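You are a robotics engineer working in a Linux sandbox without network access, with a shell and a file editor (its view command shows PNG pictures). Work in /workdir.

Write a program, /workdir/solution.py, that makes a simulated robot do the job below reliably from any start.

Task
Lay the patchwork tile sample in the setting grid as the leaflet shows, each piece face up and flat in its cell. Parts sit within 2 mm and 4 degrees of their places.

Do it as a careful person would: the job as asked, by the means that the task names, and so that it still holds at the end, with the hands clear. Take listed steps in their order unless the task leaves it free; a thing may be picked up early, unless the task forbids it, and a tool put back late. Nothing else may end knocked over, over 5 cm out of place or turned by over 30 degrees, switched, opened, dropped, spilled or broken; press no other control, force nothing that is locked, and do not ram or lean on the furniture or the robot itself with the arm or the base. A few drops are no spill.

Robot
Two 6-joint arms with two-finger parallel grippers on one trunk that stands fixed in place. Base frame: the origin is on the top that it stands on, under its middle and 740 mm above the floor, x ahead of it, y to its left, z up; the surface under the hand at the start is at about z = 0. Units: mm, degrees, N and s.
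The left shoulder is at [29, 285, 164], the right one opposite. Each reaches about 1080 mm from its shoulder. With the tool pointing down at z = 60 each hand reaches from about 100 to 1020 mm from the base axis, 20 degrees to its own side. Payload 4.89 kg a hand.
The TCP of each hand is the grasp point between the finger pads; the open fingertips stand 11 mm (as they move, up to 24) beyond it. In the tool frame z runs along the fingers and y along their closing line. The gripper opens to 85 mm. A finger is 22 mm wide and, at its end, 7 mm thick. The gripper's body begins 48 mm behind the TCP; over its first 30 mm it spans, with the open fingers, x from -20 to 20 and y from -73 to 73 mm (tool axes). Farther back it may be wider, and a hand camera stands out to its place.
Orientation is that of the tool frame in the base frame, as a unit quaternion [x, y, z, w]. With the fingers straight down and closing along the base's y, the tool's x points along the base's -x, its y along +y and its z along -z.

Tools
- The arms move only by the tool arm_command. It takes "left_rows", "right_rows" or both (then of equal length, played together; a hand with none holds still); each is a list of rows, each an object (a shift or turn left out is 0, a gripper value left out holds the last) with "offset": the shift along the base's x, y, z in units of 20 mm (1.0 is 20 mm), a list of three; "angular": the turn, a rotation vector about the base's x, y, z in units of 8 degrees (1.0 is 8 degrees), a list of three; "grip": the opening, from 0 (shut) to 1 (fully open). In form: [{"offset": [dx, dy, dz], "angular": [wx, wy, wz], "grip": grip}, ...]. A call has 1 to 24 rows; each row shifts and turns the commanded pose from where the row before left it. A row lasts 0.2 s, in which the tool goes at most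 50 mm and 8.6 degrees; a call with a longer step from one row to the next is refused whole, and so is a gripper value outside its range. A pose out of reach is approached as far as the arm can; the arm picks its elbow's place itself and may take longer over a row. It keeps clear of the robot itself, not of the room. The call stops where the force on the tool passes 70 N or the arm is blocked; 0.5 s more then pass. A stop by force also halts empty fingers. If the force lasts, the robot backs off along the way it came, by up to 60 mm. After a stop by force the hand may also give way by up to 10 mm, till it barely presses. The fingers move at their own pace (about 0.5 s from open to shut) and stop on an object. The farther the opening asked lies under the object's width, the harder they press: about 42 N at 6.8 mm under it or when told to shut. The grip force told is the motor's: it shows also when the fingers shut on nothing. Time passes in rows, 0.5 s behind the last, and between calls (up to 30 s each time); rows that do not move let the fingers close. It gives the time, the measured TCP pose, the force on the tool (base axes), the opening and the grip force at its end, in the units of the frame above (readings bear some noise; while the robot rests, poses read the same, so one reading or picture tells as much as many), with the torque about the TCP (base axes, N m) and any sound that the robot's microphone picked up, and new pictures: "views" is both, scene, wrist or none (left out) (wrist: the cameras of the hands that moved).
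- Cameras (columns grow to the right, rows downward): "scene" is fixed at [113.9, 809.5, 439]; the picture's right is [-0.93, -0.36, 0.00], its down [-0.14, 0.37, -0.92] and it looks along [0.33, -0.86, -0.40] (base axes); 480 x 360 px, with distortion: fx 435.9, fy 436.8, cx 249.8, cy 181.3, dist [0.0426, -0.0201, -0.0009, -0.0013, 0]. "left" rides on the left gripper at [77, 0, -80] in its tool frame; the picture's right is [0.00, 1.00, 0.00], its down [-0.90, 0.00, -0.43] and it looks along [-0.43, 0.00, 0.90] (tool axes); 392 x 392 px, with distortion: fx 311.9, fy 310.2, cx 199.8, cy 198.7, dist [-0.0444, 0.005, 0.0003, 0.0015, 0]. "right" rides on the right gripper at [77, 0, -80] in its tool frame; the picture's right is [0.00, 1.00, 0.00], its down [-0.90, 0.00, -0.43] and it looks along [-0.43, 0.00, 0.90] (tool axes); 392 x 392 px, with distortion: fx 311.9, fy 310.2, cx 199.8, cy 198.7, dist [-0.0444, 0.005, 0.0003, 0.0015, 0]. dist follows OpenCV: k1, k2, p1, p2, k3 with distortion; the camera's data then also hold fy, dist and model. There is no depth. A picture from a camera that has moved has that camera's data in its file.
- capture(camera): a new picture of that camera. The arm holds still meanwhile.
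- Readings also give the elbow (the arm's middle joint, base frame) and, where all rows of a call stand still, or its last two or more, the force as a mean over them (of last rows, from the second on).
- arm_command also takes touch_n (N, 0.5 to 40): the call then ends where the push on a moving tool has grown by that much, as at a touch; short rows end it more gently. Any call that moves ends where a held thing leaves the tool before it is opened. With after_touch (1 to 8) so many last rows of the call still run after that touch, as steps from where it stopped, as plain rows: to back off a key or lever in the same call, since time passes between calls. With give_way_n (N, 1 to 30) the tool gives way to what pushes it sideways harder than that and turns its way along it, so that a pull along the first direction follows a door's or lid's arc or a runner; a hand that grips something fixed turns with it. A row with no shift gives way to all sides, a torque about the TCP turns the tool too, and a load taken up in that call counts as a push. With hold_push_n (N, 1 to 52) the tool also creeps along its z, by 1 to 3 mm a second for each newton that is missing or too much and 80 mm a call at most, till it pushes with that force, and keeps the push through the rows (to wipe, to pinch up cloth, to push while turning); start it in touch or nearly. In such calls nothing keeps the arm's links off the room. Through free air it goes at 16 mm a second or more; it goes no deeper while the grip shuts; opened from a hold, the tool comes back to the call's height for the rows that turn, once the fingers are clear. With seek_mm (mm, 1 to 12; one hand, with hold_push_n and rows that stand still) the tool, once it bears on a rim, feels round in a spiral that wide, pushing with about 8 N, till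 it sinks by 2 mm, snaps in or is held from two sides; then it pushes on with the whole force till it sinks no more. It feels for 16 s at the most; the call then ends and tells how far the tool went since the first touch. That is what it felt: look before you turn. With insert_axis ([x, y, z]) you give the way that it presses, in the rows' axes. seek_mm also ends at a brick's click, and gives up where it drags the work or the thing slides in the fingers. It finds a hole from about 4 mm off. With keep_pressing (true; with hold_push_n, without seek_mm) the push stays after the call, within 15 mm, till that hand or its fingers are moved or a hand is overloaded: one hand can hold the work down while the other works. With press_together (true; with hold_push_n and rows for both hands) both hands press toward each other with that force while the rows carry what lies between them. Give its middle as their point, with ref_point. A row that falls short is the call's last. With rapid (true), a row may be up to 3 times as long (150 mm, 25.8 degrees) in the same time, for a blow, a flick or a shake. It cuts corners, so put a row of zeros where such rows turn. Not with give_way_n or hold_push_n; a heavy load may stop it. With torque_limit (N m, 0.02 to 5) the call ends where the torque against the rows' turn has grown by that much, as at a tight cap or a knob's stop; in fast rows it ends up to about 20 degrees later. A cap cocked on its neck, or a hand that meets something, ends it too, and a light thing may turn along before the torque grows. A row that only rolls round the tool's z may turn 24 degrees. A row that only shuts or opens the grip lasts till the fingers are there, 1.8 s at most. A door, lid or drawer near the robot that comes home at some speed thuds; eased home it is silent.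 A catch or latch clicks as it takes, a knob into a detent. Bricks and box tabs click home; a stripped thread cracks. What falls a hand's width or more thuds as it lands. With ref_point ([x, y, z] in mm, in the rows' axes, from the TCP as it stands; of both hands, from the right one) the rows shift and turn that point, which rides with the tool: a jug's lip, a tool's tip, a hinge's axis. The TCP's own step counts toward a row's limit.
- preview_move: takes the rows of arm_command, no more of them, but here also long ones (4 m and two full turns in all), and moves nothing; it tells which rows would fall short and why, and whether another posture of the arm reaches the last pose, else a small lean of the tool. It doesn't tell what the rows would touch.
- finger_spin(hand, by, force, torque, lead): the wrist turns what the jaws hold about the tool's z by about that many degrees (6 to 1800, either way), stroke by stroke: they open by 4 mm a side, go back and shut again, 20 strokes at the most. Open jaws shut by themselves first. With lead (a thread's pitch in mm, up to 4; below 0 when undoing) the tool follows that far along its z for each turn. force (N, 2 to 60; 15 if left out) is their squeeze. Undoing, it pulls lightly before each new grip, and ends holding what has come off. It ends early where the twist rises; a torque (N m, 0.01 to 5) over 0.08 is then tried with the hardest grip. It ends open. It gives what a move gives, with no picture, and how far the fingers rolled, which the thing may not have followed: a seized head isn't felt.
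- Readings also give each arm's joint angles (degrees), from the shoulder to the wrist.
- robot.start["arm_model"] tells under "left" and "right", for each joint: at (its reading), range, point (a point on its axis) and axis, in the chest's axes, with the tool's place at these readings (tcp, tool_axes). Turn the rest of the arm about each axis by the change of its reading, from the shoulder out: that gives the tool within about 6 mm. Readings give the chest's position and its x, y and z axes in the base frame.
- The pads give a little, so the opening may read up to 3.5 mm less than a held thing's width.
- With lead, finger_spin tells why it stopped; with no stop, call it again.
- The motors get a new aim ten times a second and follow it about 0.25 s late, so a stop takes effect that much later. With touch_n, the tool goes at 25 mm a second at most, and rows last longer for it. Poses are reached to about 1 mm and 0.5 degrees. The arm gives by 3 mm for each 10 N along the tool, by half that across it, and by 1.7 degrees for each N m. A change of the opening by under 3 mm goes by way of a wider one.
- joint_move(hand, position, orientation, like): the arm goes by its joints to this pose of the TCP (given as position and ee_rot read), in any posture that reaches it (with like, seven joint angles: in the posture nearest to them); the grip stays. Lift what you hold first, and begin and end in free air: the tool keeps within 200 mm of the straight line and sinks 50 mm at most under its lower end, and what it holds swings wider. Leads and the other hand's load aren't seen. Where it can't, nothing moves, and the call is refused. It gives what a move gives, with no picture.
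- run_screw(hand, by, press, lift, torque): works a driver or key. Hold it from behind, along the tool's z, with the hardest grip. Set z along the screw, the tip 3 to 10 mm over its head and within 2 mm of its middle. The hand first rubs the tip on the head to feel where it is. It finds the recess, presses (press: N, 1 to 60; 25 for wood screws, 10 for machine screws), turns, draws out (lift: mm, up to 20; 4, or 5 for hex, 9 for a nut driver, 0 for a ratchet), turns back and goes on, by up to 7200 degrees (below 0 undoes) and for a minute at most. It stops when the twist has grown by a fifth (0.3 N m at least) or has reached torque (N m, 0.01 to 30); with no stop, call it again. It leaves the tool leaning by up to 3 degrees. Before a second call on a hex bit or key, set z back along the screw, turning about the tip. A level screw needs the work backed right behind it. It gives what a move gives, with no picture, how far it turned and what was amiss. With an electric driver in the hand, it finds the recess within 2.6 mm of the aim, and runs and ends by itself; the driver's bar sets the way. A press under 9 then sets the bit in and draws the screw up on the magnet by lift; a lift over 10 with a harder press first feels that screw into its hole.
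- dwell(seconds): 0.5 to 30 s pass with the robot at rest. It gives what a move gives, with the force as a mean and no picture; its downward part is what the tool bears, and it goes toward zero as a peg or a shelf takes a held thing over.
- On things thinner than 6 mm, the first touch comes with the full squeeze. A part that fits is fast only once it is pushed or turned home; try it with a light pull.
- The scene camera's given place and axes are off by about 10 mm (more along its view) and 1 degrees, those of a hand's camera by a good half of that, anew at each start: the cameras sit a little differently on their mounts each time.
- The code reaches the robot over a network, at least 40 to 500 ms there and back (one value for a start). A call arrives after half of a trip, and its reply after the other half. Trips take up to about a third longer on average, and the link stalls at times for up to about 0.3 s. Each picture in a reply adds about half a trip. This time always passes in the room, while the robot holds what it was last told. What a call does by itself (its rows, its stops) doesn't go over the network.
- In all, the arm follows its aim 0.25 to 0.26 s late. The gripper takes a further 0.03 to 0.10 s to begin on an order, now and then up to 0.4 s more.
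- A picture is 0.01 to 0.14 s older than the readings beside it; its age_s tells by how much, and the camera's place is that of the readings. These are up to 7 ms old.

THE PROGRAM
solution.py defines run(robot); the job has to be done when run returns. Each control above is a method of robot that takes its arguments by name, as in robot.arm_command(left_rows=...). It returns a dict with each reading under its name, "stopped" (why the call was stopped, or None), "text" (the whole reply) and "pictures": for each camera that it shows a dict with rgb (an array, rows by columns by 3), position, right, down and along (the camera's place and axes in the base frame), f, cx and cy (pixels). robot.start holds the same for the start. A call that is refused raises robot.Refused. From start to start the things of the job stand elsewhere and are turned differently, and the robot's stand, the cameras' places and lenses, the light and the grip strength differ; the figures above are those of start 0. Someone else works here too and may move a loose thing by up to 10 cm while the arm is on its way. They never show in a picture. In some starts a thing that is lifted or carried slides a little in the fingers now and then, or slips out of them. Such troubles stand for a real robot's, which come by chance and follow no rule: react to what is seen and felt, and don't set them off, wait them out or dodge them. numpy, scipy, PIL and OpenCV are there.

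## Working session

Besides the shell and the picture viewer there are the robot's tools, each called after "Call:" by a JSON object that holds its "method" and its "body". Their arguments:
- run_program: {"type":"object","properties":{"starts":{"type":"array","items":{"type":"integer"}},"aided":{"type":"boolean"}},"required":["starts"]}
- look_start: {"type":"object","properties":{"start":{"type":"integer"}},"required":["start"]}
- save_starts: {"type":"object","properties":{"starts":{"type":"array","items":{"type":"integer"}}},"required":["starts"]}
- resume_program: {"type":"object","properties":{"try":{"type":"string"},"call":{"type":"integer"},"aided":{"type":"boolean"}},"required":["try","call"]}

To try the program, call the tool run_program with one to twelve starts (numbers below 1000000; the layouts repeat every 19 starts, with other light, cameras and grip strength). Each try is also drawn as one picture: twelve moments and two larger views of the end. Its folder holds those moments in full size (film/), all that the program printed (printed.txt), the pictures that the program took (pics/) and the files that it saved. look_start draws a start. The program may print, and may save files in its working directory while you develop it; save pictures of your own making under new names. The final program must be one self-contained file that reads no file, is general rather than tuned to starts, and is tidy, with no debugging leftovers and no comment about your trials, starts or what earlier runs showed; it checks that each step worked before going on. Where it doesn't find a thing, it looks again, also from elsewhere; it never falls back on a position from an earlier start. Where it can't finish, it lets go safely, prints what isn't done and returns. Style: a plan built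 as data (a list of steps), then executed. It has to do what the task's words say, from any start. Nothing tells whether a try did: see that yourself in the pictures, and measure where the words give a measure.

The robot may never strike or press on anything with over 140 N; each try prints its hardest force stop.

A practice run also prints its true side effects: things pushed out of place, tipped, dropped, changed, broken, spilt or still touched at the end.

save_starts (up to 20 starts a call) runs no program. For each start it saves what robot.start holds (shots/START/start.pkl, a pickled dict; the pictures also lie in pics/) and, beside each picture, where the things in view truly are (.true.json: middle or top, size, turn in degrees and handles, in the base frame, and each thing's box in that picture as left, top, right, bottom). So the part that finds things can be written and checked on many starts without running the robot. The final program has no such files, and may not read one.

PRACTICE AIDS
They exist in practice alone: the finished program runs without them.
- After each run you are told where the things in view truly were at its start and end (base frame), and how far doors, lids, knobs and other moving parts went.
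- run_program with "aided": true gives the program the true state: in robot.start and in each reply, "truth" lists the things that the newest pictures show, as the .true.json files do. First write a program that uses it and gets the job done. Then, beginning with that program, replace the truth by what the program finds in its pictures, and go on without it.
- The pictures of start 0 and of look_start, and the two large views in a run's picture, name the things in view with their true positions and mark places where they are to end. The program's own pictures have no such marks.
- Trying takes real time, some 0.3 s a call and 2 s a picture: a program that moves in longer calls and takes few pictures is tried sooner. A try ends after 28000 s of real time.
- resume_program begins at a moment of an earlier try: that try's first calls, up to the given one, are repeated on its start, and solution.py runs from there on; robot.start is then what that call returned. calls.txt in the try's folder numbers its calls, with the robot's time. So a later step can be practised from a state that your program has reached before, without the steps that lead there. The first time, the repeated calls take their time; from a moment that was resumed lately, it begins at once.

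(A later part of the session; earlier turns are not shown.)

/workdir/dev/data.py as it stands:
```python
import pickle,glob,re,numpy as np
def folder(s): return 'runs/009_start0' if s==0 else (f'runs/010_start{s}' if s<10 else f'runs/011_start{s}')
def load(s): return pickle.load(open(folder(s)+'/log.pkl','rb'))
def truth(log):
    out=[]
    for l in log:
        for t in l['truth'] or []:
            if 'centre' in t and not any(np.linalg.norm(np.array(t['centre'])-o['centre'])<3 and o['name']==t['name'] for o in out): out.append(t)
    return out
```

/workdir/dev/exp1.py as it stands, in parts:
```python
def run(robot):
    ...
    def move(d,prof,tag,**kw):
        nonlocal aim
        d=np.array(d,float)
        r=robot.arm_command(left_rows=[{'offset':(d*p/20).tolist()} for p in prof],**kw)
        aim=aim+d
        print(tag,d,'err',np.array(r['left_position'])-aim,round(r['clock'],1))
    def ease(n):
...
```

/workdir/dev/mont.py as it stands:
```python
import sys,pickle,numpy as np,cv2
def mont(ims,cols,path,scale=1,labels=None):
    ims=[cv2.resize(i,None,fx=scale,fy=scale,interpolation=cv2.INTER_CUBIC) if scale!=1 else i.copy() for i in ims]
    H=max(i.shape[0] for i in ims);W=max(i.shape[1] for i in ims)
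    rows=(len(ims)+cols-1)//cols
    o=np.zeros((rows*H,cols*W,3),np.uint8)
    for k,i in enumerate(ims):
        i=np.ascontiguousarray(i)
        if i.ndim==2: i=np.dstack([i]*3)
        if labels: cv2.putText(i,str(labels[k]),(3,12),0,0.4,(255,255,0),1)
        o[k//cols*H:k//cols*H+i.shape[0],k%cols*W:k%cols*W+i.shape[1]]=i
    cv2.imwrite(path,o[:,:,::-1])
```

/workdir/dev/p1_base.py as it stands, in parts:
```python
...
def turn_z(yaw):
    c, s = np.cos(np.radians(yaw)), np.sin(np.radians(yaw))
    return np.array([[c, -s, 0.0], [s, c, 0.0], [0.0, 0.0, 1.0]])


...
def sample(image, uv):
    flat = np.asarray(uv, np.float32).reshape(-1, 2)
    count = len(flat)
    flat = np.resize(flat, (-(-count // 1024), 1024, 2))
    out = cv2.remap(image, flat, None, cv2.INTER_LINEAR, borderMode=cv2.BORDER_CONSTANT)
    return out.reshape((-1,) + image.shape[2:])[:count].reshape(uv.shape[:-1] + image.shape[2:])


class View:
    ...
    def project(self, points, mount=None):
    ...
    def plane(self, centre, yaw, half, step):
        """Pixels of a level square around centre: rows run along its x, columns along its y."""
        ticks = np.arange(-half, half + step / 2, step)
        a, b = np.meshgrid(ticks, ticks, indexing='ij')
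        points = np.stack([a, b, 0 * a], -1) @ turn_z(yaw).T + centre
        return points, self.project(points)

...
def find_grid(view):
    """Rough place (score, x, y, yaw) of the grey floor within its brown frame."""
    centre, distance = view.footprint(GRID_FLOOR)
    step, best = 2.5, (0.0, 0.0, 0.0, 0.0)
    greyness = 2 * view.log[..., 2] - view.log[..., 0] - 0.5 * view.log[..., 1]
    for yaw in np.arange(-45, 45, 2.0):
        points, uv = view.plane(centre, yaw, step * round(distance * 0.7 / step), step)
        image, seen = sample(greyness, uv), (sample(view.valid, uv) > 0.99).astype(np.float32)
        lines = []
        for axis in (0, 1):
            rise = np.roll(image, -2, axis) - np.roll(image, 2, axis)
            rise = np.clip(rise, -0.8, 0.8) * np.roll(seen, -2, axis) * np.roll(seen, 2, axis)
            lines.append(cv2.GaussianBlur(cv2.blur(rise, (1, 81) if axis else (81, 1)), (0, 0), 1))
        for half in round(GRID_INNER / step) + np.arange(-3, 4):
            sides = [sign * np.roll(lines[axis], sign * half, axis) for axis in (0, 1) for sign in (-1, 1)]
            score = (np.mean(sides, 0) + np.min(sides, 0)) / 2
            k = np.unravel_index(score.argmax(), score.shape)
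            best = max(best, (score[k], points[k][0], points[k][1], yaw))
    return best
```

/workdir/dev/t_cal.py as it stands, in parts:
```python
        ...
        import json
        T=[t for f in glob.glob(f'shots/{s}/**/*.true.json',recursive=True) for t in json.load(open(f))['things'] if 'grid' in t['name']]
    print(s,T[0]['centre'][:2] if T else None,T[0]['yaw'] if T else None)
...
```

Call:
{"method": "run_program", "body": {"starts": [6]}}

```text
start 6: the program ran to its end; ended at 57 s after 41 calls; force stops 0; side effects: none; picture: runs/012_start6/film.png
truly, at the start (base frame, mm): star tile middle [429.0, 416.0, 13.0], turned -29.0 degrees; flower tile middle [432.0, 253.0, 13.0], turned -90.0 degrees; diamond tile middle [267.0, 357.0, 13.0], turned 150.0 degrees; diamond tile middle [162.0, 104.0, 7.0], turned 13.0 degrees; scroll tile middle [594.0, 372.0, 7.0], turned 136.0 degrees; wheel tile middle [323.0, 260.0, 13.0], turned 126.0 degrees; flower tile middle [107.0, 310.0, 7.0], turned 69.0 degrees; wheel tile middle [432.0, 335.0, 13.0], turned -90.0 degrees; star tile middle [350.0, 417.0, 13.0], turned -88.0 degrees; border strip middle [386.0, -154.0, 13.0], turned -90.0 degrees; corner piece middle [184.0, -112.0, 7.0], turned -131.0 degrees; border strip middle [386.0, -211.0, 13.0], turned -90.0 degrees; border strip middle [386.0, -268.0, 13.0], turned -90.0 degrees; corner piece middle [363.0, -381.0, 7.0], turned -118.0 degrees; border strip middle [386.0, -325.0, 13.0], turned -90.0 degrees; corner piece middle [255.0, -247.0, 13.0], turned 166.0 degrees
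truly, at the end (base frame, mm): star tile middle [429.0, 416.0, 13.0], turned -29.0 degrees; flower tile middle [432.0, 253.0, 13.0], turned -90.0 degrees; diamond tile middle [267.0, 357.0, 13.0], turned 150.0 degrees; diamond tile middle [162.0, 104.0, 7.0], turned 13.0 degrees; scroll tile middle [594.0, 372.0, 7.0], turned 136.0 degrees; wheel tile middle [323.0, 260.0, 13.0], turned 126.0 degrees; flower tile middle [107.0, 310.0, 7.0], turned 69.0 degrees; wheel tile middle [432.0, 335.0, 13.0], turned -90.0 degrees; star tile middle [350.0, 417.0, 13.0], turned -88.0 degrees; border strip middle [386.0, -154.0, 13.0], turned -90.0 degrees; corner piece middle [184.0, -112.0, 7.0], turned -131.0 degrees; border strip middle [386.0, -211.0, 13.0], turned -90.0 degrees; border strip middle [386.0, -268.0, 13.0], turned -90.0 degrees; corner piece middle [363.0, -381.0, 7.0], turned -118.0 degrees; border strip middle [386.0, -325.0, 13.0], turned -90.0 degrees; corner piece middle [255.0, -247.0, 13.0], turned 166.0 degrees
lin [ -50.  -225.2 -125. ] err [-1.7  2.7 -0.6] 3.1
dwell [-1.5  2.8 -0.3]
lin [  0.   0. -80.] err [-0.9  0.2  0.9] 7.0
lin [ 0. 80.  0.] err [-1.1  0.3  1.1] 8.2
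lin [-80.   0.   0.] err [ 0.9  2.2 -0.1] 9.5
lin [ 80. -80.  80.] err [ 1.9 -0.2  0.1] 10.9
ease6 [  0.   0. -80.] err [-0.4 -1.4  0.9] 12.8
ease6 [ 0. 80.  0.] err [-0.9  0.1  0.5] 14.6
ease6 [-80.   0.   0.] err [0.1 0.  1.1] 16.4
ease6 [ 80. -80.  80.] err [-0.5 -1.9  0.2] 18.3
ease12 [  0.   0. -80.] err [-0.1  0.1  0.3] 21.4
ease12 [ 0. 80.  0.] err [0.4 0.3 1.1] 24.4
ease12 [-80.   0.   0.] err [ 0.1  0.3 -0.1] 27.5
ease12 [ 80. -80.  80.] err [-0.5 -0.2  0. ] 30.6
e [  0.   0. -80.] err [1.3 0.1 0.5] 32.8
s [0.5 0.  0. ] err [0.7 0.  0.4] 33.7
s [0.5 0.  0. ] err [0.2 0.  0.5] 34.6
s [0.5 0.  0. ] err [-0.4  1.1  0.5] 35.4
s [0.5 0.  0. ] err [0.1 1.2 0.4] 36.3
s [-0.5 -0.  -0. ] err [-0.6 -0.1  0.6] 37.3
s [-0.5 -0.  -0. ] err [0.  0.  0.5] 38.1
s [-0.5 -0.  -0. ] err [0.4 0.  0.5] 39.0
s [-0.5 -0.  -0. ] err [0.1 0.  0.1] 39.9
s [0.  0.5 0. ] err [0.  0.6 0.4] 40.8
s [0.  0.5 0. ] err [-0.1  0.1  0.4] 41.6
s [0.  0.5 0. ] err [-0.1  0.6  0.4] 42.5
s [0.  0.5 0. ] err [-0.2  0.1  0.4] 43.3
s [-0.  -0.5 -0. ] err [-0.2  0.6  0.4] 44.2
s [-0.  -0.5 -0. ] err [ 0.  -0.1  0.2] 45.0
s [-0.  -0.5 -0. ] err [0.  0.4 0.2] 45.9
s [-0.  -0.5 -0. ] err [0.  0.9 0.2] 46.8
s [0.  0.  0.5] err [ 0.   0.9 -0.3] 47.6
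s [0.  0.  0.5] err [0.  1.  0.5] 48.5
s [0.  0.  0.5] err [ 0.   1.  -0.1] 49.3
s [0.  0.  0.5] err [1.1 0.5 0.6] 50.2
s [-0.  -0.  -0.5] err [0.6 0.3 0.8] 51.0
s [-0.  -0.  -0.5] err [0.6 0.4 0.4] 51.9
s [-0.  -0.  -0.5] err [ 0.5  0.2 -0.4] 52.7
s [-0.  -0.  -0.5] err [ 0.7  0.3 -0.6] 53.6
dwell [ 0.6  0.3 -0.6]
```

```bash
cd /workdir && cat > dev/t_crop.py <<'E'
import sys;sys.path.insert(0,'dev')
from t_cal import *
from mont import mont
cal=pickle.load(open('tmp/cal.pkl','rb'))
rows={}
for s in range(19):
    L=load(s)
    V=[View(l['pic'],cal[s,l['cam']][:6]) for l in L if l['tag']=='survey']
    for t in truth(L):
        if 'size' not in t or t['size'][2]!=14: continue
        c=np.array(t['centre'])+[0,0,7]
        for v in V:
            P,uv=v.plane(c,t['yaw'],38,1.25)
            if sample(v.valid,v.project(c+np.array([[20,20,0],[-20,20,0],[20,-20,0],[-20,-20,0]]))).min()>.99:
                rows.setdefault(t['name'],[]).append(sample(v.rgb,uv).astype(np.uint8))
rng=np.random.default_rng(0)
ims=[]
for k,n in (('corner piece',5),('border strip',2),('scroll tile',1),('star tile',1),('flower tile',1),('diamond tile',1),('wheel tile',1)):
    r=rows[k]; print(k,len(r))
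    ims+=[r[i] for i in np.linspace(0,len(r)-1,26*n).astype(int)]
mont(ims,26,'tmp/a.png')
E
python3 dev/t_crop.py
```

```text
corner piece 149
border strip 174
scroll tile 30
star tile 74
flower tile 71
diamond tile 74
wheel tile 74
```

View /workdir/tmp/a.png

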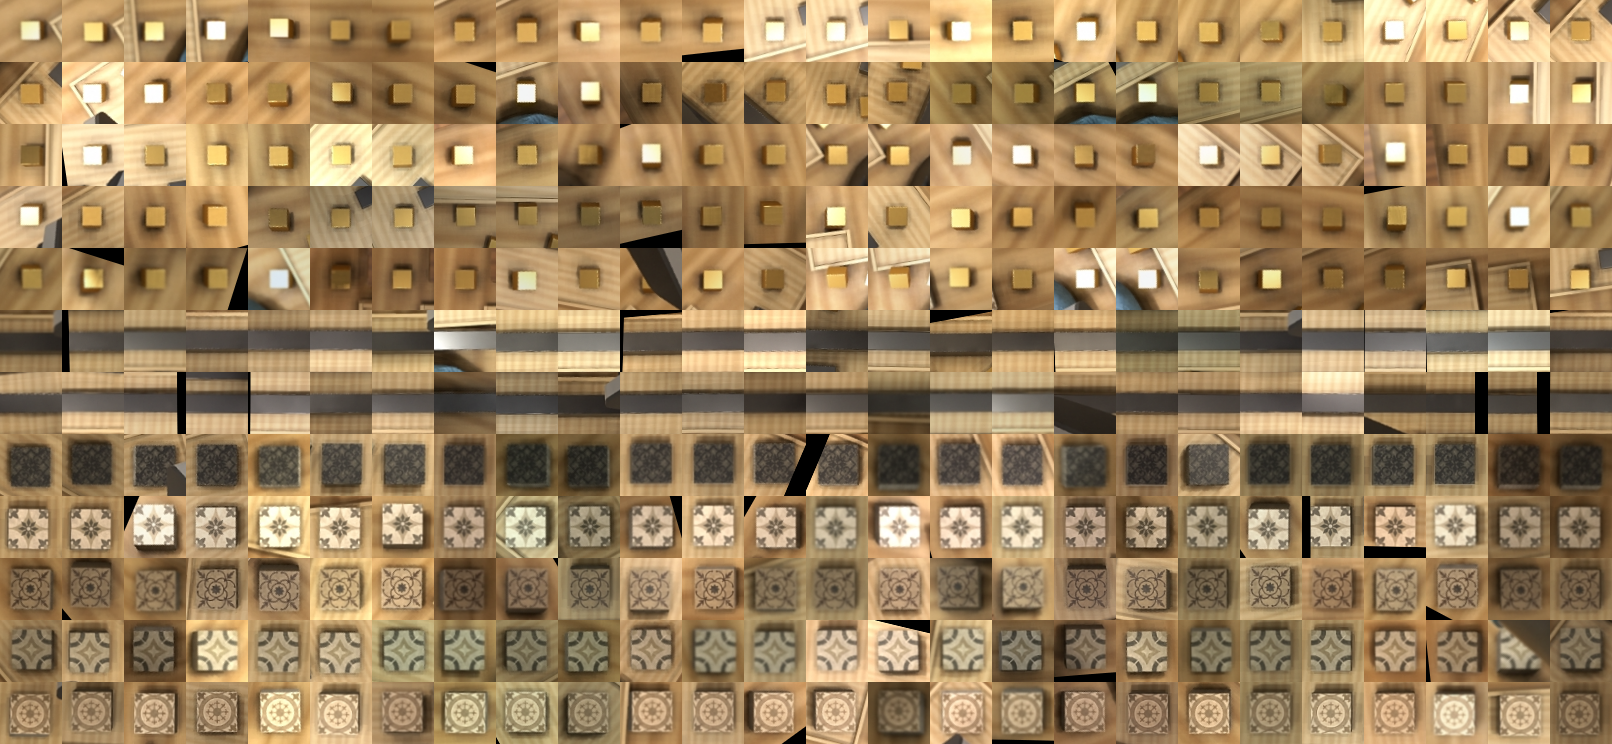

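```bash
cd /workdir && cat > dev/t_tmpl.py <<'E'
import sys;sys.path.insert(0,'dev')
from t_cal import *
from mont import mont
from scipy.optimize import minimize
cal=pickle.load(open('tmp/cal.pkl','rb'))
def d4(a): return np.mean([np.rot90(b,k) for b in (a,a.T) for k in range(4)],0)
def ncc(a,b):
    a=a-a.mean();b=b-b.mean();return (a*b).sum()/np.sqrt((a*a).sum()*(b*b).sum()+1e-9)
def patch(v,g,p,n=24,half=23):
    t=np.linspace(-half,half,n);a,b=np.meshgrid(t,t,indexing='ij')
    return sample(g,v.project(np.stack([a,b,0*a],-1)@turn_z(p[2]).T+[p[0],p[1],p[3]]))
acc={}
for s in range(19):
    L=load(s)
    V=[View(l['pic'],cal[s,l['cam']][:6]) for l in L if l['tag'] in('survey','cal')]
    for t in truth(L):
        if not t['name'].endswith('tile') or t['tilt']>0: continue
        c=np.array(t['centre'])+[0,0,7]
        for v in V:
            if sample(v.valid,v.project(c+np.array([[40,40,0],[-40,40,0],[40,-40,0],[-40,-40,0]]))).min()>.99:
                g=cv2.GaussianBlur(v.rgb.mean(2),(0,0),.5)
                def f(p):
                    a=patch(v,g,np.r_[p,c[2]],46);return -ncc(a,d4(a))
                x0=np.array([c[0],c[1],t['yaw']])
                o=minimize(f,x0,method='Nelder-Mead',options=dict(initial_simplex=x0+np.vstack([np.zeros(3),np.eye(3)*1.5]),xatol=.05,fatol=1e-3))
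                a=d4(patch(v,g,np.r_[o.x,c[2]]));
                acc.setdefault(t['name'].split()[0],[]).append((-o.fun,(a-a.mean())/a.std(),a.std()/a.mean()))
ims=[];T={}
for k,r in acc.items():
    r.sort(key=lambda e:-e[0]); r=r[:len(r)*2//3]
    m=np.mean([e[1] for e in r],0); m=cv2.GaussianBlur(m,(0,0),.5,borderType=cv2.BORDER_REPLICATE)
    q=np.round((m-m.min())/(m.max()-m.min())*9).astype(int)
    T[k]=''.join(map(str,q[:12,:12][np.triu_indices(12)]))
    print(f"    '{k}': '{T[k]}',",len(r),np.round(np.percentile([ncc(e[1],q) for e in r],[5,50]),2),round(np.median([e[2] for e in r]),2))
    ims.append((q*28).astype(np.uint8))
mont(ims,5,'tmp/a.png',6)
E
python3 dev/t_tmpl.py; python3 - <<'E'
import sys;sys.path.insert(0,'dev')
from data import *
import json
for s in range(19):
    T=truth(load(s))
    for f in glob.glob(f'shots/{s}/**/*.true.json',recursive=True):
        for t in json.load(open(f))['things']:
            if not any(np.linalg.norm(np.array(t['centre'])-o['centre'])<3 and o['name']==t['name'] for o in T): T.append(t)
    P=[t for t in T if 'size' in t and t['size'][2]==14]
    o=[]
    for t in P:
        x,y,z=t['centre']; sg=1 if y>0 else -1
        r=np.hypot(x-60,y-420*sg); rad=np.degrees(np.arctan2(y-420*sg,x-60))
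        per=180 if 'strip' in t['name'] else 90
        mis=(t['yaw']+90-rad+per/2)%per-per/2
        if r<255 or x>560 or t['tilt']>0 or ('strip' in t['name'] and abs(abs(t['yaw'])-90)>6): o.append(f"{t['name'][:8].replace('border s','STRIP').split()[0]}({x:.0f},{y:.0f},{z:.0f}) r{r:.0f} m{mis:.0f}"+(f" T{t['tilt']}" if t['tilt'] else ''))
    lf=[(t['centre'][:2],t['yaw']) for t in T if 'leaflet' in t['name']]
    print(s,len(P),lf,'; '.join(o))
E
```

```text
    'star': '445535899997322368999971148999987127999986269999766999865998753765412120011126', 38 [0.98 0.99] 0.21
    'flower': '778999986447458898667783458668899236589999355777893255557378864887556788875210', 40 [0.94 0.97] 0.15
    'diamond': '566887202789678861037898985004888973016888631378874468886788865887558656557789', 40 [0.97 0.99] 0.18
    'scroll': '864432367764422123677423221246434342122258653213694345458555535233212110120422', 16 [0.94 0.97] 0.11
    'wheel': '223259975456002798643330376443333243334577234689984789986888864557864787665322', 43 [0.96 0.98] 0.14
0 16 [] flower(148,196,7) r241 m27; scroll(265,307,13) r234 m-32; wheel(621,331,7) r568 m15; corner(212,-433,7) r153 m-27
1 17 [] flower(256,325,13) r218 m31; diamond(662,458,7) r603 m-30; scroll(264,418,13) r204 m-16; wheel(164,301,7) r158 m-42; flower(149,223,7) r216 m14; corner(113,-200,7) r226 m8; corner(268,-330,13) r227 m-38; corner(202,-309,7) r180 m-39; diamond(628,353,7) r572 m-6
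2 17 [] diamond(155,255,7) r190 m2; scroll(578,433,7) r518 m-23; flower(269,407,13) r209 m17; corner(166,-225,7) r222 m-40; corner(133,-277,7) r161 m-26; diamond(189,444,12) r131 m-18 T11
3 17 [([625.0, -45.0], -91.0)] diamond(268,317,13) r232 m28; wheel(589,237,7) r560 m-13; star(374,339,15) r324 m7 T3; corner(251,-387,13) r194 m16; corner(250,-444,13) r192 m-23; star(140,286,7) r156 m-33; corner(155,-292,7) r159 m-9
4 16 [] flower(643,419,7) r583 m-6; diamond(270,394,13) r212 m18; wheel(280,326,13) r239 m20; flower(143,281,7) r162 m27; STRIP(129,-276,7) r160 m40
5 16 [] diamond(269,352,13) r220 m34; diamond(157,323,7) r137 m41; scroll(633,449,7) r574 m-31; wheel(146,239,7) r200 m-29; STRIP(178,-206,7) r244 m45
6 17 [] diamond(267,357,13) r216 m-13; scroll(594,372,7) r536 m-39; flower(107,310,7) r120 m-44; corner(103,-287,7) r140 m-34
7 16 [([637.0, -115.0], -86.0)] corner(198,-390,7) r141 m-11; corner(266,-429,13) r206 m-6
8 16 [] flower(575,216,7) r554 m20; flower(256,292,13) r234 m31; star(149,256,7) r187 m2; corner(170,-214,7) r234 m18; corner(268,-290,13) r245 m11
9 16 [] star(300,335,13) r255 m18; diamond(91,269,7) r154 m-38; scroll(590,414,7) r530 m27; wheel(218,253,13) r230 m-41; flower(224,363,13) r174 m22; wheel(594,285,7) r551 m20; star(300,417,13) r240 m3; corner(97,-315,7) r111 m36; corner(102,-234,7) r191 m-7; corner(159,-374,7) r109 m33
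10 16 [] flower(623,112,7) r642 m-7; star(142,190,7) r244 m-36; corner(187,-465,7) r135 m-13; corner(167,-358,7) r124 m-7; corner(243,-340,13) r200 m13
11 17 [] flower(165,370,7) r116 m15; diamond(268,517,13) r230 m-23; wheel(166,513,7) r141 m7; flower(178,230,7) r224 m41; star(280,365,13) r227 m15; corner(182,-223,7) r232 m-38; scroll(605,394,7) r546 m-4
12 17 [] flower(273,395,13) r214 m-2; STRIP(144,-67,7) r363 m30; corner(158,-324,7) r137 m31; corner(199,-284,7) r194 m-43; corner(125,-261,7) r172 m9; diamond(137,314,7) r131 m-42
13 17 [] star(79,190,7) r231 m19; star(574,130,7) r590 m-20; corner(184,-291,7) r179 m41; corner(231,-568,7) r226 m31; corner(270,-404,13) r211 m-43; corner(160,-582,7) r190 m33
14 16 [] diamond(163,280,7) r174 m-36; flower(263,354,13) r213 m22; wheel(570,369,7) r513 m-31; corner(157,-266,7) r182 m40
15 17 [([580.0, -28.0], -85.0)] star(96,187,7) r236 m-45; diamond(218,367,13) r167 m21; diamond(86,285,7) r137 m37; corner(126,-207,7) r223 m-39; corner(79,-289,7) r132 m26; corner(220,-427,7) r160 m-25
16 17 [([638.0, -154.0], -83.0)] diamond(136,255,7) r182 m-31; scroll(638,158,7) r635 m-44; corner(191,-277,7) r194 m43; corner(256,-430,13) r196 m13; corner(263,-361,13) r211 m13
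17 17 [([563.0, -7.0], -91.0)] scroll(575,451,7) r516 m12; flower(202,369,13) r151 m4; star(300,367,13) r246 m14; corner(198,-422,11) r138 m-9 T27; STRIP(287,-317,13) r249 m-22; corner(245,-432,7) r185 m-23; corner(128,-290,7) r147 m18; diamond(33,296,7) r127 m-36
18 16 [] star(262,316,13) r227 m15; flower(141,274,7) r167 m-43; scroll(608,209,7) r587 m32; corner(175,-298,7) r168 m22; corner(276,-441,13) r217 m-2
```

View /workdir/tmp/a.png

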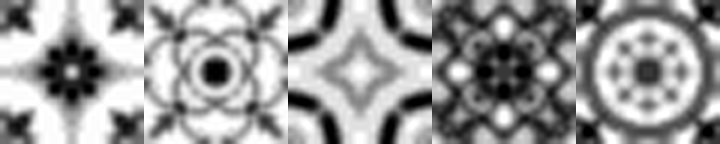

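```bash
cd /workdir && mkdir -p src && cat > src/a_base.py <<'E'
"""Lays the patchwork tile sample in the setting grid, in the order of the leaflet.

Lengths are in mm and angles in degrees, in the base frame. The pose of a box is
[x, y, z, yaw, pitch, roll] of the middle of its top face.
"""
import cv2
import numpy as np
from scipy.optimize import least_squares
from scipy.spatial.transform import Rotation

# Grey levels of one eighth of each tile's face, whose pattern has the symmetry of a square.
PATTERNS = {
    'star': '445535899997322368999971148999987127999986269999766999865998753765412120011126',
    'flower': '778999986447458898667783458668899236589999355777893255557378864887556788875210',
    'diamond': '566887202789678861037898985004888973016888631378874468886788865887558656557789',
    'scroll': '864432367764422123677423221246434342122258653213694345458555535233212110120422',
    'wheel': '223259975456002798643330376443333243334577234689984789986888864557864787665322',
}
THICKNESS = 14.0
SIZES = {**dict.fromkeys(PATTERNS, (50.0, 50.0)), 'strip': (158.0, 24.0), 'corner': (24.0, 24.0)}
TRAY_FLOOR, GRID_FLOOR, GRID_TOP = 6.0, 18.0, 23.0
GRID_INNER, GRID_OUTER = 107.5, 125.0
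LAID_TOP = GRID_FLOOR + THICKNESS

UP = np.array([0.0, 0.0, 1.0])
TOOL_DOWN = np.diag([-1.0, 1.0, -1.0])
CAMERA_SLANT = 25.5
CAMERA_IN_TOOL = np.array([77.0, 0.0, -80.0])
CAMERA_AXES = Rotation.from_euler('YZ', [-CAMERA_SLANT, 90], degrees=True).as_matrix()
FULL_OPENING = 85.0


# ------------------------------------------------------------------ geometry

def axes_of(angles):
    return Rotation.from_euler('ZYX', angles, degrees=True).as_matrix()


def angles_of(axes):
    return Rotation.from_matrix(axes).as_euler('ZYX', degrees=True)


def turn_z(yaw):
    return axes_of([yaw, 0, 0])


def tool_axes(yaw, lean=0.0, roll=0.0):
    """Fingers down, turned by yaw; a lean above 0 points them back, under the camera."""
    return axes_of([yaw, lean, roll]) @ TOOL_DOWN


def wrap(angle, period=360.0):
    return (angle + period / 2) % period - period / 2


def finger_reach(opening):
    """How far the fingertips stand beyond the TCP."""
    return np.interp(opening, [0, 24, 40, 50, 60, 70, 85], [23.8, 23.9, 22.5, 21.1, 19.2, 16.5, 10.8])


def lattice(xs, ys):
    x, y = np.meshgrid(xs, ys, indexing='ij')
    return np.stack([x, y, 0 * x], -1)


def search(score, start, spread, rounds=12, count=150):
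    """Cross-entropy search for the vector near start that scores best."""
    random = np.random.default_rng(0)
    mean, cover = np.zeros(len(start)), np.eye(len(start))
    for _ in range(rounds):
        trials = random.multivariate_normal(mean, cover, count)
        elite = trials[np.argsort(-score(start + trials * spread))[:count // 7]]
        mean, cover = elite.mean(0), 0.75 * np.cov(elite.T) + 0.25 * cover
    best = start + mean * spread
    return best, float(score(best[None])[0])


# ------------------------------------------------------------------ pictures

def sample(image, uv):
    flat = np.asarray(uv, np.float32).reshape(-1, 2)
    count = len(flat)
    flat = np.resize(flat, (-(-count // 1024), 1024, 2))
    out = cv2.remap(image, flat, None, cv2.INTER_LINEAR, borderMode=cv2.BORDER_CONSTANT)
    return out.reshape((-1,) + image.shape[2:])[:count].reshape(uv.shape[:-1] + image.shape[2:])


class View:
    """A picture of a hand camera; mount holds the shift and turn that correct its given pose."""

    def __init__(self, picture, mount, opening=FULL_OPENING):
        self.picture, self.opening = picture, opening
        self.rgb = np.asarray(picture['rgb'], np.float32)
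        given = np.array([picture['right'], picture['down'], picture['along']]).T
        self.tool_axes = Rotation.from_matrix(given).as_matrix() @ CAMERA_AXES.T
        self.tool_place = np.array(picture['position'], float) - self.tool_axes @ CAMERA_IN_TOOL
        self.cache = {}
        self.set_mount(mount)
        self.mask_fingers()

    def set_mount(self, mount):
        self.place = self.tool_place + self.tool_axes @ (CAMERA_IN_TOOL + mount[:3])
        self.axes = self.tool_axes @ Rotation.from_rotvec(mount[3:], degrees=True).as_matrix() @ CAMERA_AXES

    def mask_fingers(self):
        self.valid = np.zeros(self.rgb.shape[:2], np.float32)
        self.valid[2:-2, 2:-2] = 1
        half, tip = self.opening / 2, finger_reach(self.opening) + 1
        outline = [(half - 1, tip), (half + 9, tip), (half + 20, tip - 30), (half + 20, -30), (half - 1, -30)]
        for side in (-1, 1):
            points = np.array([(x, side * y, z) for x in (-12, 12) for y, z in outline])
            uv = self.project(points @ self.tool_axes.T + self.tool_place)
            cv2.fillConvexPoly(self.valid, cv2.convexHull(np.int32(uv)), 0)

    def project(self, points):
        local = (points - self.place) @ self.axes
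        depth = np.maximum(local[..., 2], 1.0)
        x, y = np.clip(local[..., 0] / depth, -1.5, 1.5), np.clip(local[..., 1] / depth, -1.5, 1.5)
        lens = self.picture
        k1, k2, p1, p2, k3 = lens.get('dist', np.zeros(5))
        r = x * x + y * y
        gain = 1 + r * (k1 + r * (k2 + r * k3))
        return np.stack([lens['f'] * (x * gain + 2 * p1 * x * y + p2 * (r + 2 * x * x)) + lens['cx'],
                         lens.get('fy', lens['f']) * (y * gain + p1 * (r + 2 * y * y) + 2 * p2 * x * y)
                         + lens['cy']], -1)

    def sees(self, points):
        return sample(self.valid, self.project(points)) > 0.99

    def pixels_per_mm(self, point):
        return self.picture['f'] / np.linalg.norm(point - self.place)

    def footprint(self, z):
        """Where the line of sight meets the level z, and how far off that is."""
        distance = (z - self.place[2]) / self.axes[2, 2]
        return self.place + self.axes[:, 2] * distance, distance

    def smooth(self, blur):
        blur = max(0.5, round(blur * 4) / 4)
        if blur not in self.cache:
            self.cache[blur] = cv2.GaussianBlur(self.rgb, (0, 0), blur)
        return self.cache[blur]

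    def slopes(self, blur):
        """Colour gradients to the right and downward, in proportion to the local brightness."""
        if ('slopes', blur) not in self.cache:
            level = self.smooth(8).mean(2, keepdims=True) + 30
            self.cache['slopes', blur] = [cv2.Sobel(self.smooth(blur), cv2.CV_32F, k, 1 - k) / level
                                          for k in (1, 0)]
        return self.cache['slopes', blur]

    def edge_strength(self, lines, blur):
        """Mean contrast across each line of points (..., n, 3), and the share of it that is in view."""
        uv = self.project(lines)
        run = uv[..., -1:, :] - uv[..., :1, :]
        run = (run / (np.linalg.norm(run, axis=-1, keepdims=True) + 1e-6)).astype(np.float32)
        right, down = (sample(slope, uv) for slope in self.slopes(blur))
        across = right * run[..., 1:] - down * run[..., :1]
        along = right * run[..., :1] + down * run[..., 1:]
        contrast = np.sqrt(np.einsum('...i,...i', across, across)) - 0.7 * np.sqrt(np.einsum('...i,...i', along, along))
        seen = sample(self.valid, uv)
        return (np.sqrt(np.maximum(contrast, 0)) * seen).sum(-1) / (seen.sum(-1) + 1), seen.mean(-1)


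# ------------------------------------------------------------------ pieces

def face_of(digits):
    quarter = np.zeros((12, 12), np.float32)
    quarter[np.triu_indices(12)] = list(map(int, digits))
    face = np.pad(np.maximum(quarter, quarter.T), (0, 12), mode='symmetric')
    return (face - face.mean()) / face.std()


FACES = {kind: face_of(digits) for kind, digits in PATTERNS.items()}
FACE_STEP = 2.0
FACE_POINTS = lattice(*[(np.arange(24) - 11.5) * FACE_STEP] * 2)


def placed(points, poses):
    """The points of a body at each of the poses: (poses, ..., 3)."""
    moved = points.reshape(-1, 3) @ axes_of(poses[:, 3:]).transpose(0, 2, 1) + poses[:, None, :3]
    return moved.reshape((len(poses),) + points.shape)


def visible_edges(view, size, pose):
    """Points along the edges of a box that face the camera, in the box's own frame, with their weights."""
    half = np.array([size[0], size[1], THICKNESS]) / 2
    eye = (view.place - pose[:3]) @ axes_of(pose[3:]) + half[2] * UP
    lines, weights = [], []
    for axis in range(3):
        first, second = [k for k in range(3) if k != axis]
        for a, b in ((1, 1), (1, -1), (-1, 1), (-1, -1)):
            if a * eye[first] > half[first] + 8 or b * eye[second] > half[second] + 8:
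                parts = 4 if half[axis] > 50 else 1
                for part in np.split(np.linspace(-1, 1, 10 * parts) * (half[axis] - 1.5), parts):
                    line = np.zeros((10, 3))
                    line[:, axis], line[:, first], line[:, second] = part, a * half[first], b * half[second]
                    lines.append(line - half[2] * UP)
                    weights.append((0.2 if axis == 2 else 1.0 if b > 0 else 0.5) / parts ** 0.5)
    return np.array(lines), np.array(weights)


def face_match(view, kind, poses, blur=1.0):
    """Correlation of a tile's pattern with what the view shows at each pose."""
    uv = view.project(placed(FACE_POINTS.reshape(-1, 3), poses))
    grey = sample(view.smooth(blur * view.pixels_per_mm(poses[0, :3]))[..., 1], uv)
    seen = sample(view.valid, uv)
    grey = (grey - (grey * seen).sum(1, keepdims=True) / (seen.sum(1, keepdims=True) + 1e-3)) * seen
    face = FACES[kind].ravel()
    return grey @ face / np.sqrt((grey * grey).sum(1) * (seen @ face ** 2) + 1e4)


def box_score(views, kind, around, blur):
    """A function that tells how well poses close to the given one explain the views."""
    edges = [visible_edges(view, SIZES[kind], around) for view in views]

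    def score(poses):
        total = 0
        for view, (lines, weights) in zip(views, edges):
            strength, seen = view.edge_strength(placed(lines, poses), blur)
            share = weights * np.minimum(1, 2 * seen[0])
            total = total + strength @ share / (share.sum() + 0.3)
            if kind in FACES:
                total = total + 2 * face_match(view, kind, poses, max(1.0, 0.6 * blur))
        return total / len(views)
    return score


def fit_box(views, kind, pose, spread):
    """The pose near the given one at which the views show a piece of this kind, and its score."""
    spread = np.array(spread, float)
    for blur, part in ((2.0, 1.0), (0.8, 0.3)):
        pose, score = search(box_score(views, kind, pose, blur), pose, spread * part, rounds=8)
    return pose, score


# ------------------------------------------------------------------ grid

def find_grid(view):
    """Rough place (score, x, y, yaw) of the grey floor within its brown frame."""
    centre, distance = view.footprint(GRID_FLOOR)
    step, best = 2.5, (0.0, 0.0, 0.0, 0.0)
    ticks = step * np.arange(-round(distance * 0.7 / step), round(distance * 0.7 / step) + 1)
    greyness = np.log(view.rgb + 12) @ np.float32([-1, -0.5, 2])
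    for yaw in np.arange(-44, 45, 2.0):
        points = lattice(ticks, ticks) @ turn_z(yaw).T + centre
        image, seen = sample(greyness, view.project(points)), view.sees(points).astype(np.float32)
        lines = []
        for axis in (0, 1):
            rise = np.roll(image, -2, axis) - np.roll(image, 2, axis)
            rise = np.clip(rise, -0.8, 0.8) * np.roll(seen, -2, axis) * np.roll(seen, 2, axis)
            lines.append(cv2.GaussianBlur(cv2.blur(rise, (1, 81) if axis else (81, 1)), (0, 0), 1))
        for half in round(GRID_INNER / step) + np.arange(-3, 4):
            sides = [sign * np.roll(lines[axis], sign * half, axis) for axis in (0, 1) for sign in (-1, 1)]
            score = (np.mean(sides, 0) + np.min(sides, 0)) / 2
            peak = np.unravel_index(score.argmax(), score.shape)
            best = max(best, (score[peak], points[peak][0], points[peak][1], yaw))
    return best


def floor_rim(grid):
    """Points along the line where the grid's floor meets its frame, and the outward direction at each."""
    along = np.linspace(-104, 104, 53)
    along = along[np.abs(np.abs(along) - 81) > 4]
    turns = [turn_z(grid[2] + 90 * k) for k in range(4)]
    points = np.vstack([lattice([GRID_INNER], along)[0] @ turn.T for turn in turns])
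    return points + [grid[0], grid[1], GRID_FLOOR], np.repeat([turn[:, 0] for turn in turns], len(along), 0)


def trace_rim(view, grid, reach):
    """Which points of the floor's rim the view shows, their pixels and the rim's normal there."""
    points, outward = floor_rim(grid)
    uv = view.project(points)
    run = view.project(points + np.cross(outward, UP)) - uv
    run /= np.linalg.norm(run, axis=1, keepdims=True) + 1e-9
    normal = run[:, ::-1] * [-1, 1]
    normal *= np.sign(((view.project(points + outward) - uv) * normal).sum(1, keepdims=True))
    offsets = np.arange(-reach, reach + 0.1, 0.5)
    probes = uv[:, None] + offsets[:, None] * normal[:, None]
    blue = view.smooth(0.75)[..., 2]
    fall = np.mean([sample(blue, probes + (k * run - normal / 2)[:, None])
                    - sample(blue, probes + (k * run + normal / 2)[:, None]) for k in (-1.3, 0, 1.3)], 0)
    peak = fall[:, 1:-1].argmax(1) + 1
    before, top, after = (fall[np.arange(len(peak)), peak + k] for k in (-1, 0, 1))
    offset = offsets[peak] + 0.25 * (before - after) / np.minimum(before - 2 * top + after, -1e-6)
    inside = ((view.place - points) * outward).sum(1) < 0
    found = inside & (sample(view.valid, probes).min(1) > 0.99) & (top > 4) & (top >= np.maximum(before, after))
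    return found, (uv + offset[:, None] * normal)[found], normal[found]


def adjust(views, mount, grid, reaches):
    """Fits the camera's mount and the grid's place to the floor's rim; also gives the median miss in pixels."""
    def misses(x):
        points = floor_rim(x[6:])[0]
        parts = [x[:3] / 30, x[3:6] / 3]
        for view, (found, uv, normal) in zip(views, traces):
            view.set_mount(x[:6])
            parts.append(((view.project(points[found]) - uv) * normal).sum(1))
        return np.concatenate(parts)

    x = np.r_[mount, grid]
    for reach in reaches:
        traces = [trace_rim(view, x[6:], reach) for view in views]
        x = least_squares(misses, x, loss='soft_l1', f_scale=0.3, x_scale='jac').x
        left = np.abs(misses(x))
        for view in views:
            view.mask_fingers()
    return x[:6], x[6:], np.median(left) if len(left) > 60 * len(views) else np.inf

E
cat > src/b_arm.py <<'E'

# ------------------------------------------------------------------ arms

class Arm:
    """One arm. A tool pose is [x, y, z, yaw, lean, roll]; aim is the pose last commanded."""

    def __init__(self, robot, name):
        self.robot, self.name = robot, name
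        self.side = 1 if name == 'left' else -1
        self.base = np.array(robot.start['arm_model'][name][0]['point'][:2]) if False else np.array([60.0, 420.0 * self.side])
        self.mount, self.bias = np.zeros(6), np.zeros(3)
        self.aim = np.zeros(6)
        self.note(robot.start, 1.0)

    def note(self, reply, trust):
        """Takes in the readings and draws the aim toward them by the given share."""
        axes = Rotation.from_quat(reply[self.name + '_ee_rot']).as_matrix()
        self.pose = np.r_[reply[self.name + '_position'], angles_of(axes @ TOOL_DOWN)]
        self.pose[3] = self.aim[3] + wrap(self.pose[3] - self.aim[3])
        self.opening = reply[self.name + '_grip_width']
        self.force = np.array(reply[self.name + '_wrist_force'])
        self.aim = self.aim + trust * (self.pose - self.aim)

    def rows(self, poses, opening=None):
        poses = np.vstack([self.aim, poses])
        turns = Rotation.from_euler('ZYX', poses[:, 3:], degrees=True)
        grip = {} if opening is None else {'grip': float(np.clip(opening / FULL_OPENING, 0, 1))}
        return [{'offset': (shift / 20).tolist(), 'angular': (turn / 8).tolist(), **grip} for shift, turn
                in zip(np.diff(poses[:, :3], axis=0), (turns[1:] * turns[:-1].inv()).as_rotvec(degrees=True))]

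    def play(self, poses, opening=None, **options):
        """Runs through the poses, one a row; tells whether the tool got to the last of them."""
        for first in range(0, len(poses), 24):
            part = poses[first:first + 24]
            reply = self.robot.arm_command(**{self.name + '_rows': self.rows(part, opening)}, **options)
            self.aim = part[-1].copy()
            self.note(reply, 0.0)
            miss = self.pose - self.aim
            astray = bool(reply['stopped']) or np.linalg.norm(miss[:3]) > 6 or np.abs(miss[3:]).max() > 2
            self.note(reply, 1.0 if astray else 0.25)
            if astray:
                self.stopped = reply['stopped']
                return False
        return True

    def go(self, *poses, opening=None, **options):
        """Moves along straight legs through the poses, easing into the last one."""
        corners = np.vstack([self.aim, *poses])
        legs = np.diff(corners, axis=0)
        lengths = np.maximum(np.linalg.norm(legs[:, :3], axis=1) / 40, np.abs(legs[:, 3:]).sum(1) / 8) + 1e-3
        marks = np.r_[0, np.cumsum(lengths)]
        tail = np.array([0, 0.03, 0.12, 0.3, 0.6, 1.1]) * min(1, marks[-1] / 1.1)
        ticks = np.r_[np.linspace(0, marks[-1] - tail[-1], int(np.ceil(marks[-1] - tail[-1])) + 1)[1:],
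                      marks[-1] - tail[-2::-1]]
        return self.play(np.array([np.interp(ticks, marks, column) for column in corners.T]).T, opening, **options)

    def settle(self, pose, within=0.6, tries=6):
        """Nudges the tool until it reads within a little of the pose."""
        for _ in range(tries):
            miss = pose - self.pose
            if np.linalg.norm(miss[:3]) < within:
                return True
            self.play(self.aim + np.outer([0.35, 0.6, 0.7], miss))
        return False

    def touch_down(self, depth, force=2.0):
        """Lowers the tool by up to depth; tells whether it met something on the way."""
        drops = np.linspace(0, depth, int(np.ceil(depth / 1.0)) + 1)[1:]
        return not self.play(self.aim - np.outer(drops, np.r_[UP, 0, 0, 0]), touch_n=force)

    def grip(self, opening):
        self.play(self.aim[None], opening)

    def reaches(self, *poses):
        text = self.robot.preview_move(**{self.name + '_rows': self.rows(np.array(poses))})['text']
        return 'every row is in reach' in text

    def look(self):
        picture = self.robot.capture(camera=self.name)['pictures'][self.name]
        return View({**picture, 'position': picture['position'] + self.bias}, self.mount, self.opening)

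    def look_from(self, camera, yaw, lean=CAMERA_SLANT):
        self.go(np.r_[camera - tool_axes(yaw, lean) @ CAMERA_IN_TOOL, yaw, lean, 0])
        return self.look()

E
python3 - <<'E'
import pickle,numpy as np
s=pickle.load(open('/workdir/shots/3/start.pkl','rb'))
print(s['arm_model']['left'])
exec(open('/workdir/src/a_base.py').read())
print(CAMERA_AXES.T.round(2))
E
```

```text
{'at': [31.89, -3.69, 0.0, 93.16, 89.46, 89.99, 31.91], 'range': [[-170.0, 170.0], [-95.0, 112.0], [0.0, 0.0], [2.0, 164.0], [-66.0, 273.0], [-170.0, 170.0], [-175.0, 175.0]], 'point': [[60.0, 420.0, 0.0], [-12.9, 302.8, 0.0], [-12.9, 302.8, 0.0], [33.1, 428.5, 424.2], [365.9, 221.5, 427.8], [298.8, 113.6, 427.8], [383.7, 60.8, 327.8]], 'axis': [[0.0, 0.0, -1.0], [0.5282, 0.8491, 0.0], [0.0, 0.0, 0.0], [0.5282, 0.8491, 0.0], [-0.5282, -0.8491, 0.0], [0.8491, -0.5282, 0.0], [0.0001, 0.0001, 1.0]], 'slides': [False, False, False, False, False, False, False], 'tcp': [383.7, 60.8, 185.8], 'tool_axes': [[-1.0, -0.0004, 0.0001], [-0.0004, 1.0, -0.0001], [-0.0001, -0.0001, -1.0]]}
[[ 0.    1.    0.  ]
 [-0.9   0.   -0.43]
 [-0.43  0.    0.9 ]]
```

```bash
cd /workdir && python3 - <<'E'
s=open('src/b_arm.py').read()
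s=s.replace("""np.array(robot.start['arm_model'][name][0]['point'][:2]) if False else np.array([60.0, 420.0 * self.side])""","""np.array(robot.start['arm_model'][name]['point'][0][:2])""")
open('src/b_arm.py','w').write(s)
E
cat > dev/exp2.py <<'E'
import pickle
LOG=[]
def run(robot):
    np.set_printoptions(precision=2,suppress=True,linewidth=200)
    try: main(robot)
    finally: pickle.dump(LOG,open('log.pkl','wb'))
def main(robot):
    L,R=Arm(robot,'left'),Arm(robot,'right')
    cap=robot.capture; last={}
    def look(arm,tag):
        o=cap(camera=arm.name); last['t']=o.get('truth')
        p=o['pictures'][arm.name]
        LOG.append(dict(tag=tag,cam=arm.name,pic=p,truth=o.get('truth'),opening=arm.opening,pose=arm.pose.copy()))
        return View({**p,'position':p['position']+arm.bias},arm.mount,arm.opening)
    def near(c):
        t=min((t for t in last['t'] if 'size' in t and t['size'][2]==14),key=lambda t:np.hypot(*(np.array(t['centre'])-c[:3])[:2]))
        return t
    for a in (L,R): a.go([min(a.pose[0],400),a.pose[1],275,0,0,0])
    R.go([400,-450,275,0,0,0])
    g=np.array([350.,-5,0]); arm=L; s=1
    V=[];B=[]
    for yaw,lean,ahead,z in ((0,25.5,-20,290),(s*70,20,-40,260),(s*90,0,20,150),(s*45,0,45,150),(0,0,-90,180),(-s*45,0,45,150),(-s*135,0,45,150),(-s*110,15,-55,260)):
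        c=np.array([g[0],g[1],z])+turn_z(yaw)[:,0]*ahead
        arm.go(np.r_[c-tool_axes(yaw,lean)@CAMERA_IN_TOOL,yaw,lean,0]); V.append(look(arm,'cal')); B.append(arm.pose[:3]-V[-1].tool_place)
    m,g2,r=adjust([V[0],V[1],V[7]],np.zeros(6),g,(16,8,3)); print(m,g2,r)
    for v in V: v.set_mount(m)
    m,g2,r=adjust(V,m,g2,(8,3,2)); arm.mount=m; arm.bias=np.mean(B,0); g2[:2]+=arm.bias[:2]; print(m,g2,r,arm.bias,np.std(B,0))
    D=5.0
    def pick(kind,pose):
        w=SIZES[kind][1]; yaw=wrap(pose[3],180 if kind=='strip' else 90)
        arm.go(np.r_[pose[:2],pose[2]+50,yaw,0,0],opening=w+20)
        v=look(arm,'pre'); pose,sc=fit_box([v],kind,pose,[2,2,2,2,1,1]); t=near(pose)
        yaw=yaw+wrap(pose[3]-yaw,90)
        at=np.r_[pose[:2],t['foot_top_z'][1]-D+finger_reach(w),yaw,0,0]
        arm.go(at,opening=w+12); ok=arm.settle(at,.7); arm.grip(w-8)
        arm.go(np.r_[at[:2],85,yaw,0,0])
        print(' pick',pose,round(sc,2),t['centre'],t['yaw'],t['tilt'],ok,arm.opening)
    def inhand(kind,v):
        w=SIZES[kind][1]
        yaw=angles_of(v.tool_axes@TOOL_DOWN)
        p0=np.r_[v.tool_place+v.tool_axes[:,2]*(finger_reach(w)-D),yaw]
        p,sc=fit_box([v],kind,p0,[2,2,1.5,1.5,2,1])
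        return p,(p[:3]-v.tool_place)@v.tool_axes,p[3:]-yaw,sc
    def place(kind,cell,yaw,off):
        w=SIZES[kind][1]
        goal=np.r_[g2[:2]+cell+off,LAID_TOP+D+1.0]
        at=np.r_[goal[:2],goal[2]+finger_reach(w)-D,yaw,0,0]
        arm.go(np.r_[at[:2],85,yaw,0,0],at+[0,0,8,0,0,0])
        v=look(arm,'hover'); p,h,a,sc=inhand(kind,v); print(' inhand',h,a,round(sc,2))
        at[:3]=goal-tool_axes(yaw)@h
        arm.go(at); t0=len(LOG); ok=arm.settle(at,.45,10); e=arm.pose-at
        v=look(arm,'low'); p,h,a,sc=inhand(kind,v); print(' low',ok,e[:3],p[:3]-goal,h,arm.force)
        arm.grip(w+7); arm.go(at+[0,0,30,0,0,0])
        v=look(arm,'after'); p,sc=fit_box([v],kind,np.r_[g2[:2]+cell,LAID_TOP,yaw,0,0],[2,2,2,2,3,3]); t=near(p)
        print('OFF',off,'->',p-np.r_[g2[:2]+cell,LAID_TOP,yaw,0,0],round(sc,2),t['centre'],t['yaw'],t['tilt'])
        return p
    arm.go([350,285,100,0,0,0])
    p=np.array([350,285,20,-2,0,0.])
    for off in ([0,0],[0,1],[0,1.6],[0,2.2],[1.6,0],[1.5,-1.5],[2.2,0],[0,3]):
        pick('star',p); p=place('star',np.array([0,0]),0,np.array(off))
E
cat src/a_base.py src/b_arm.py dev/exp2.py > solution.py
```

```text
(no output)
```

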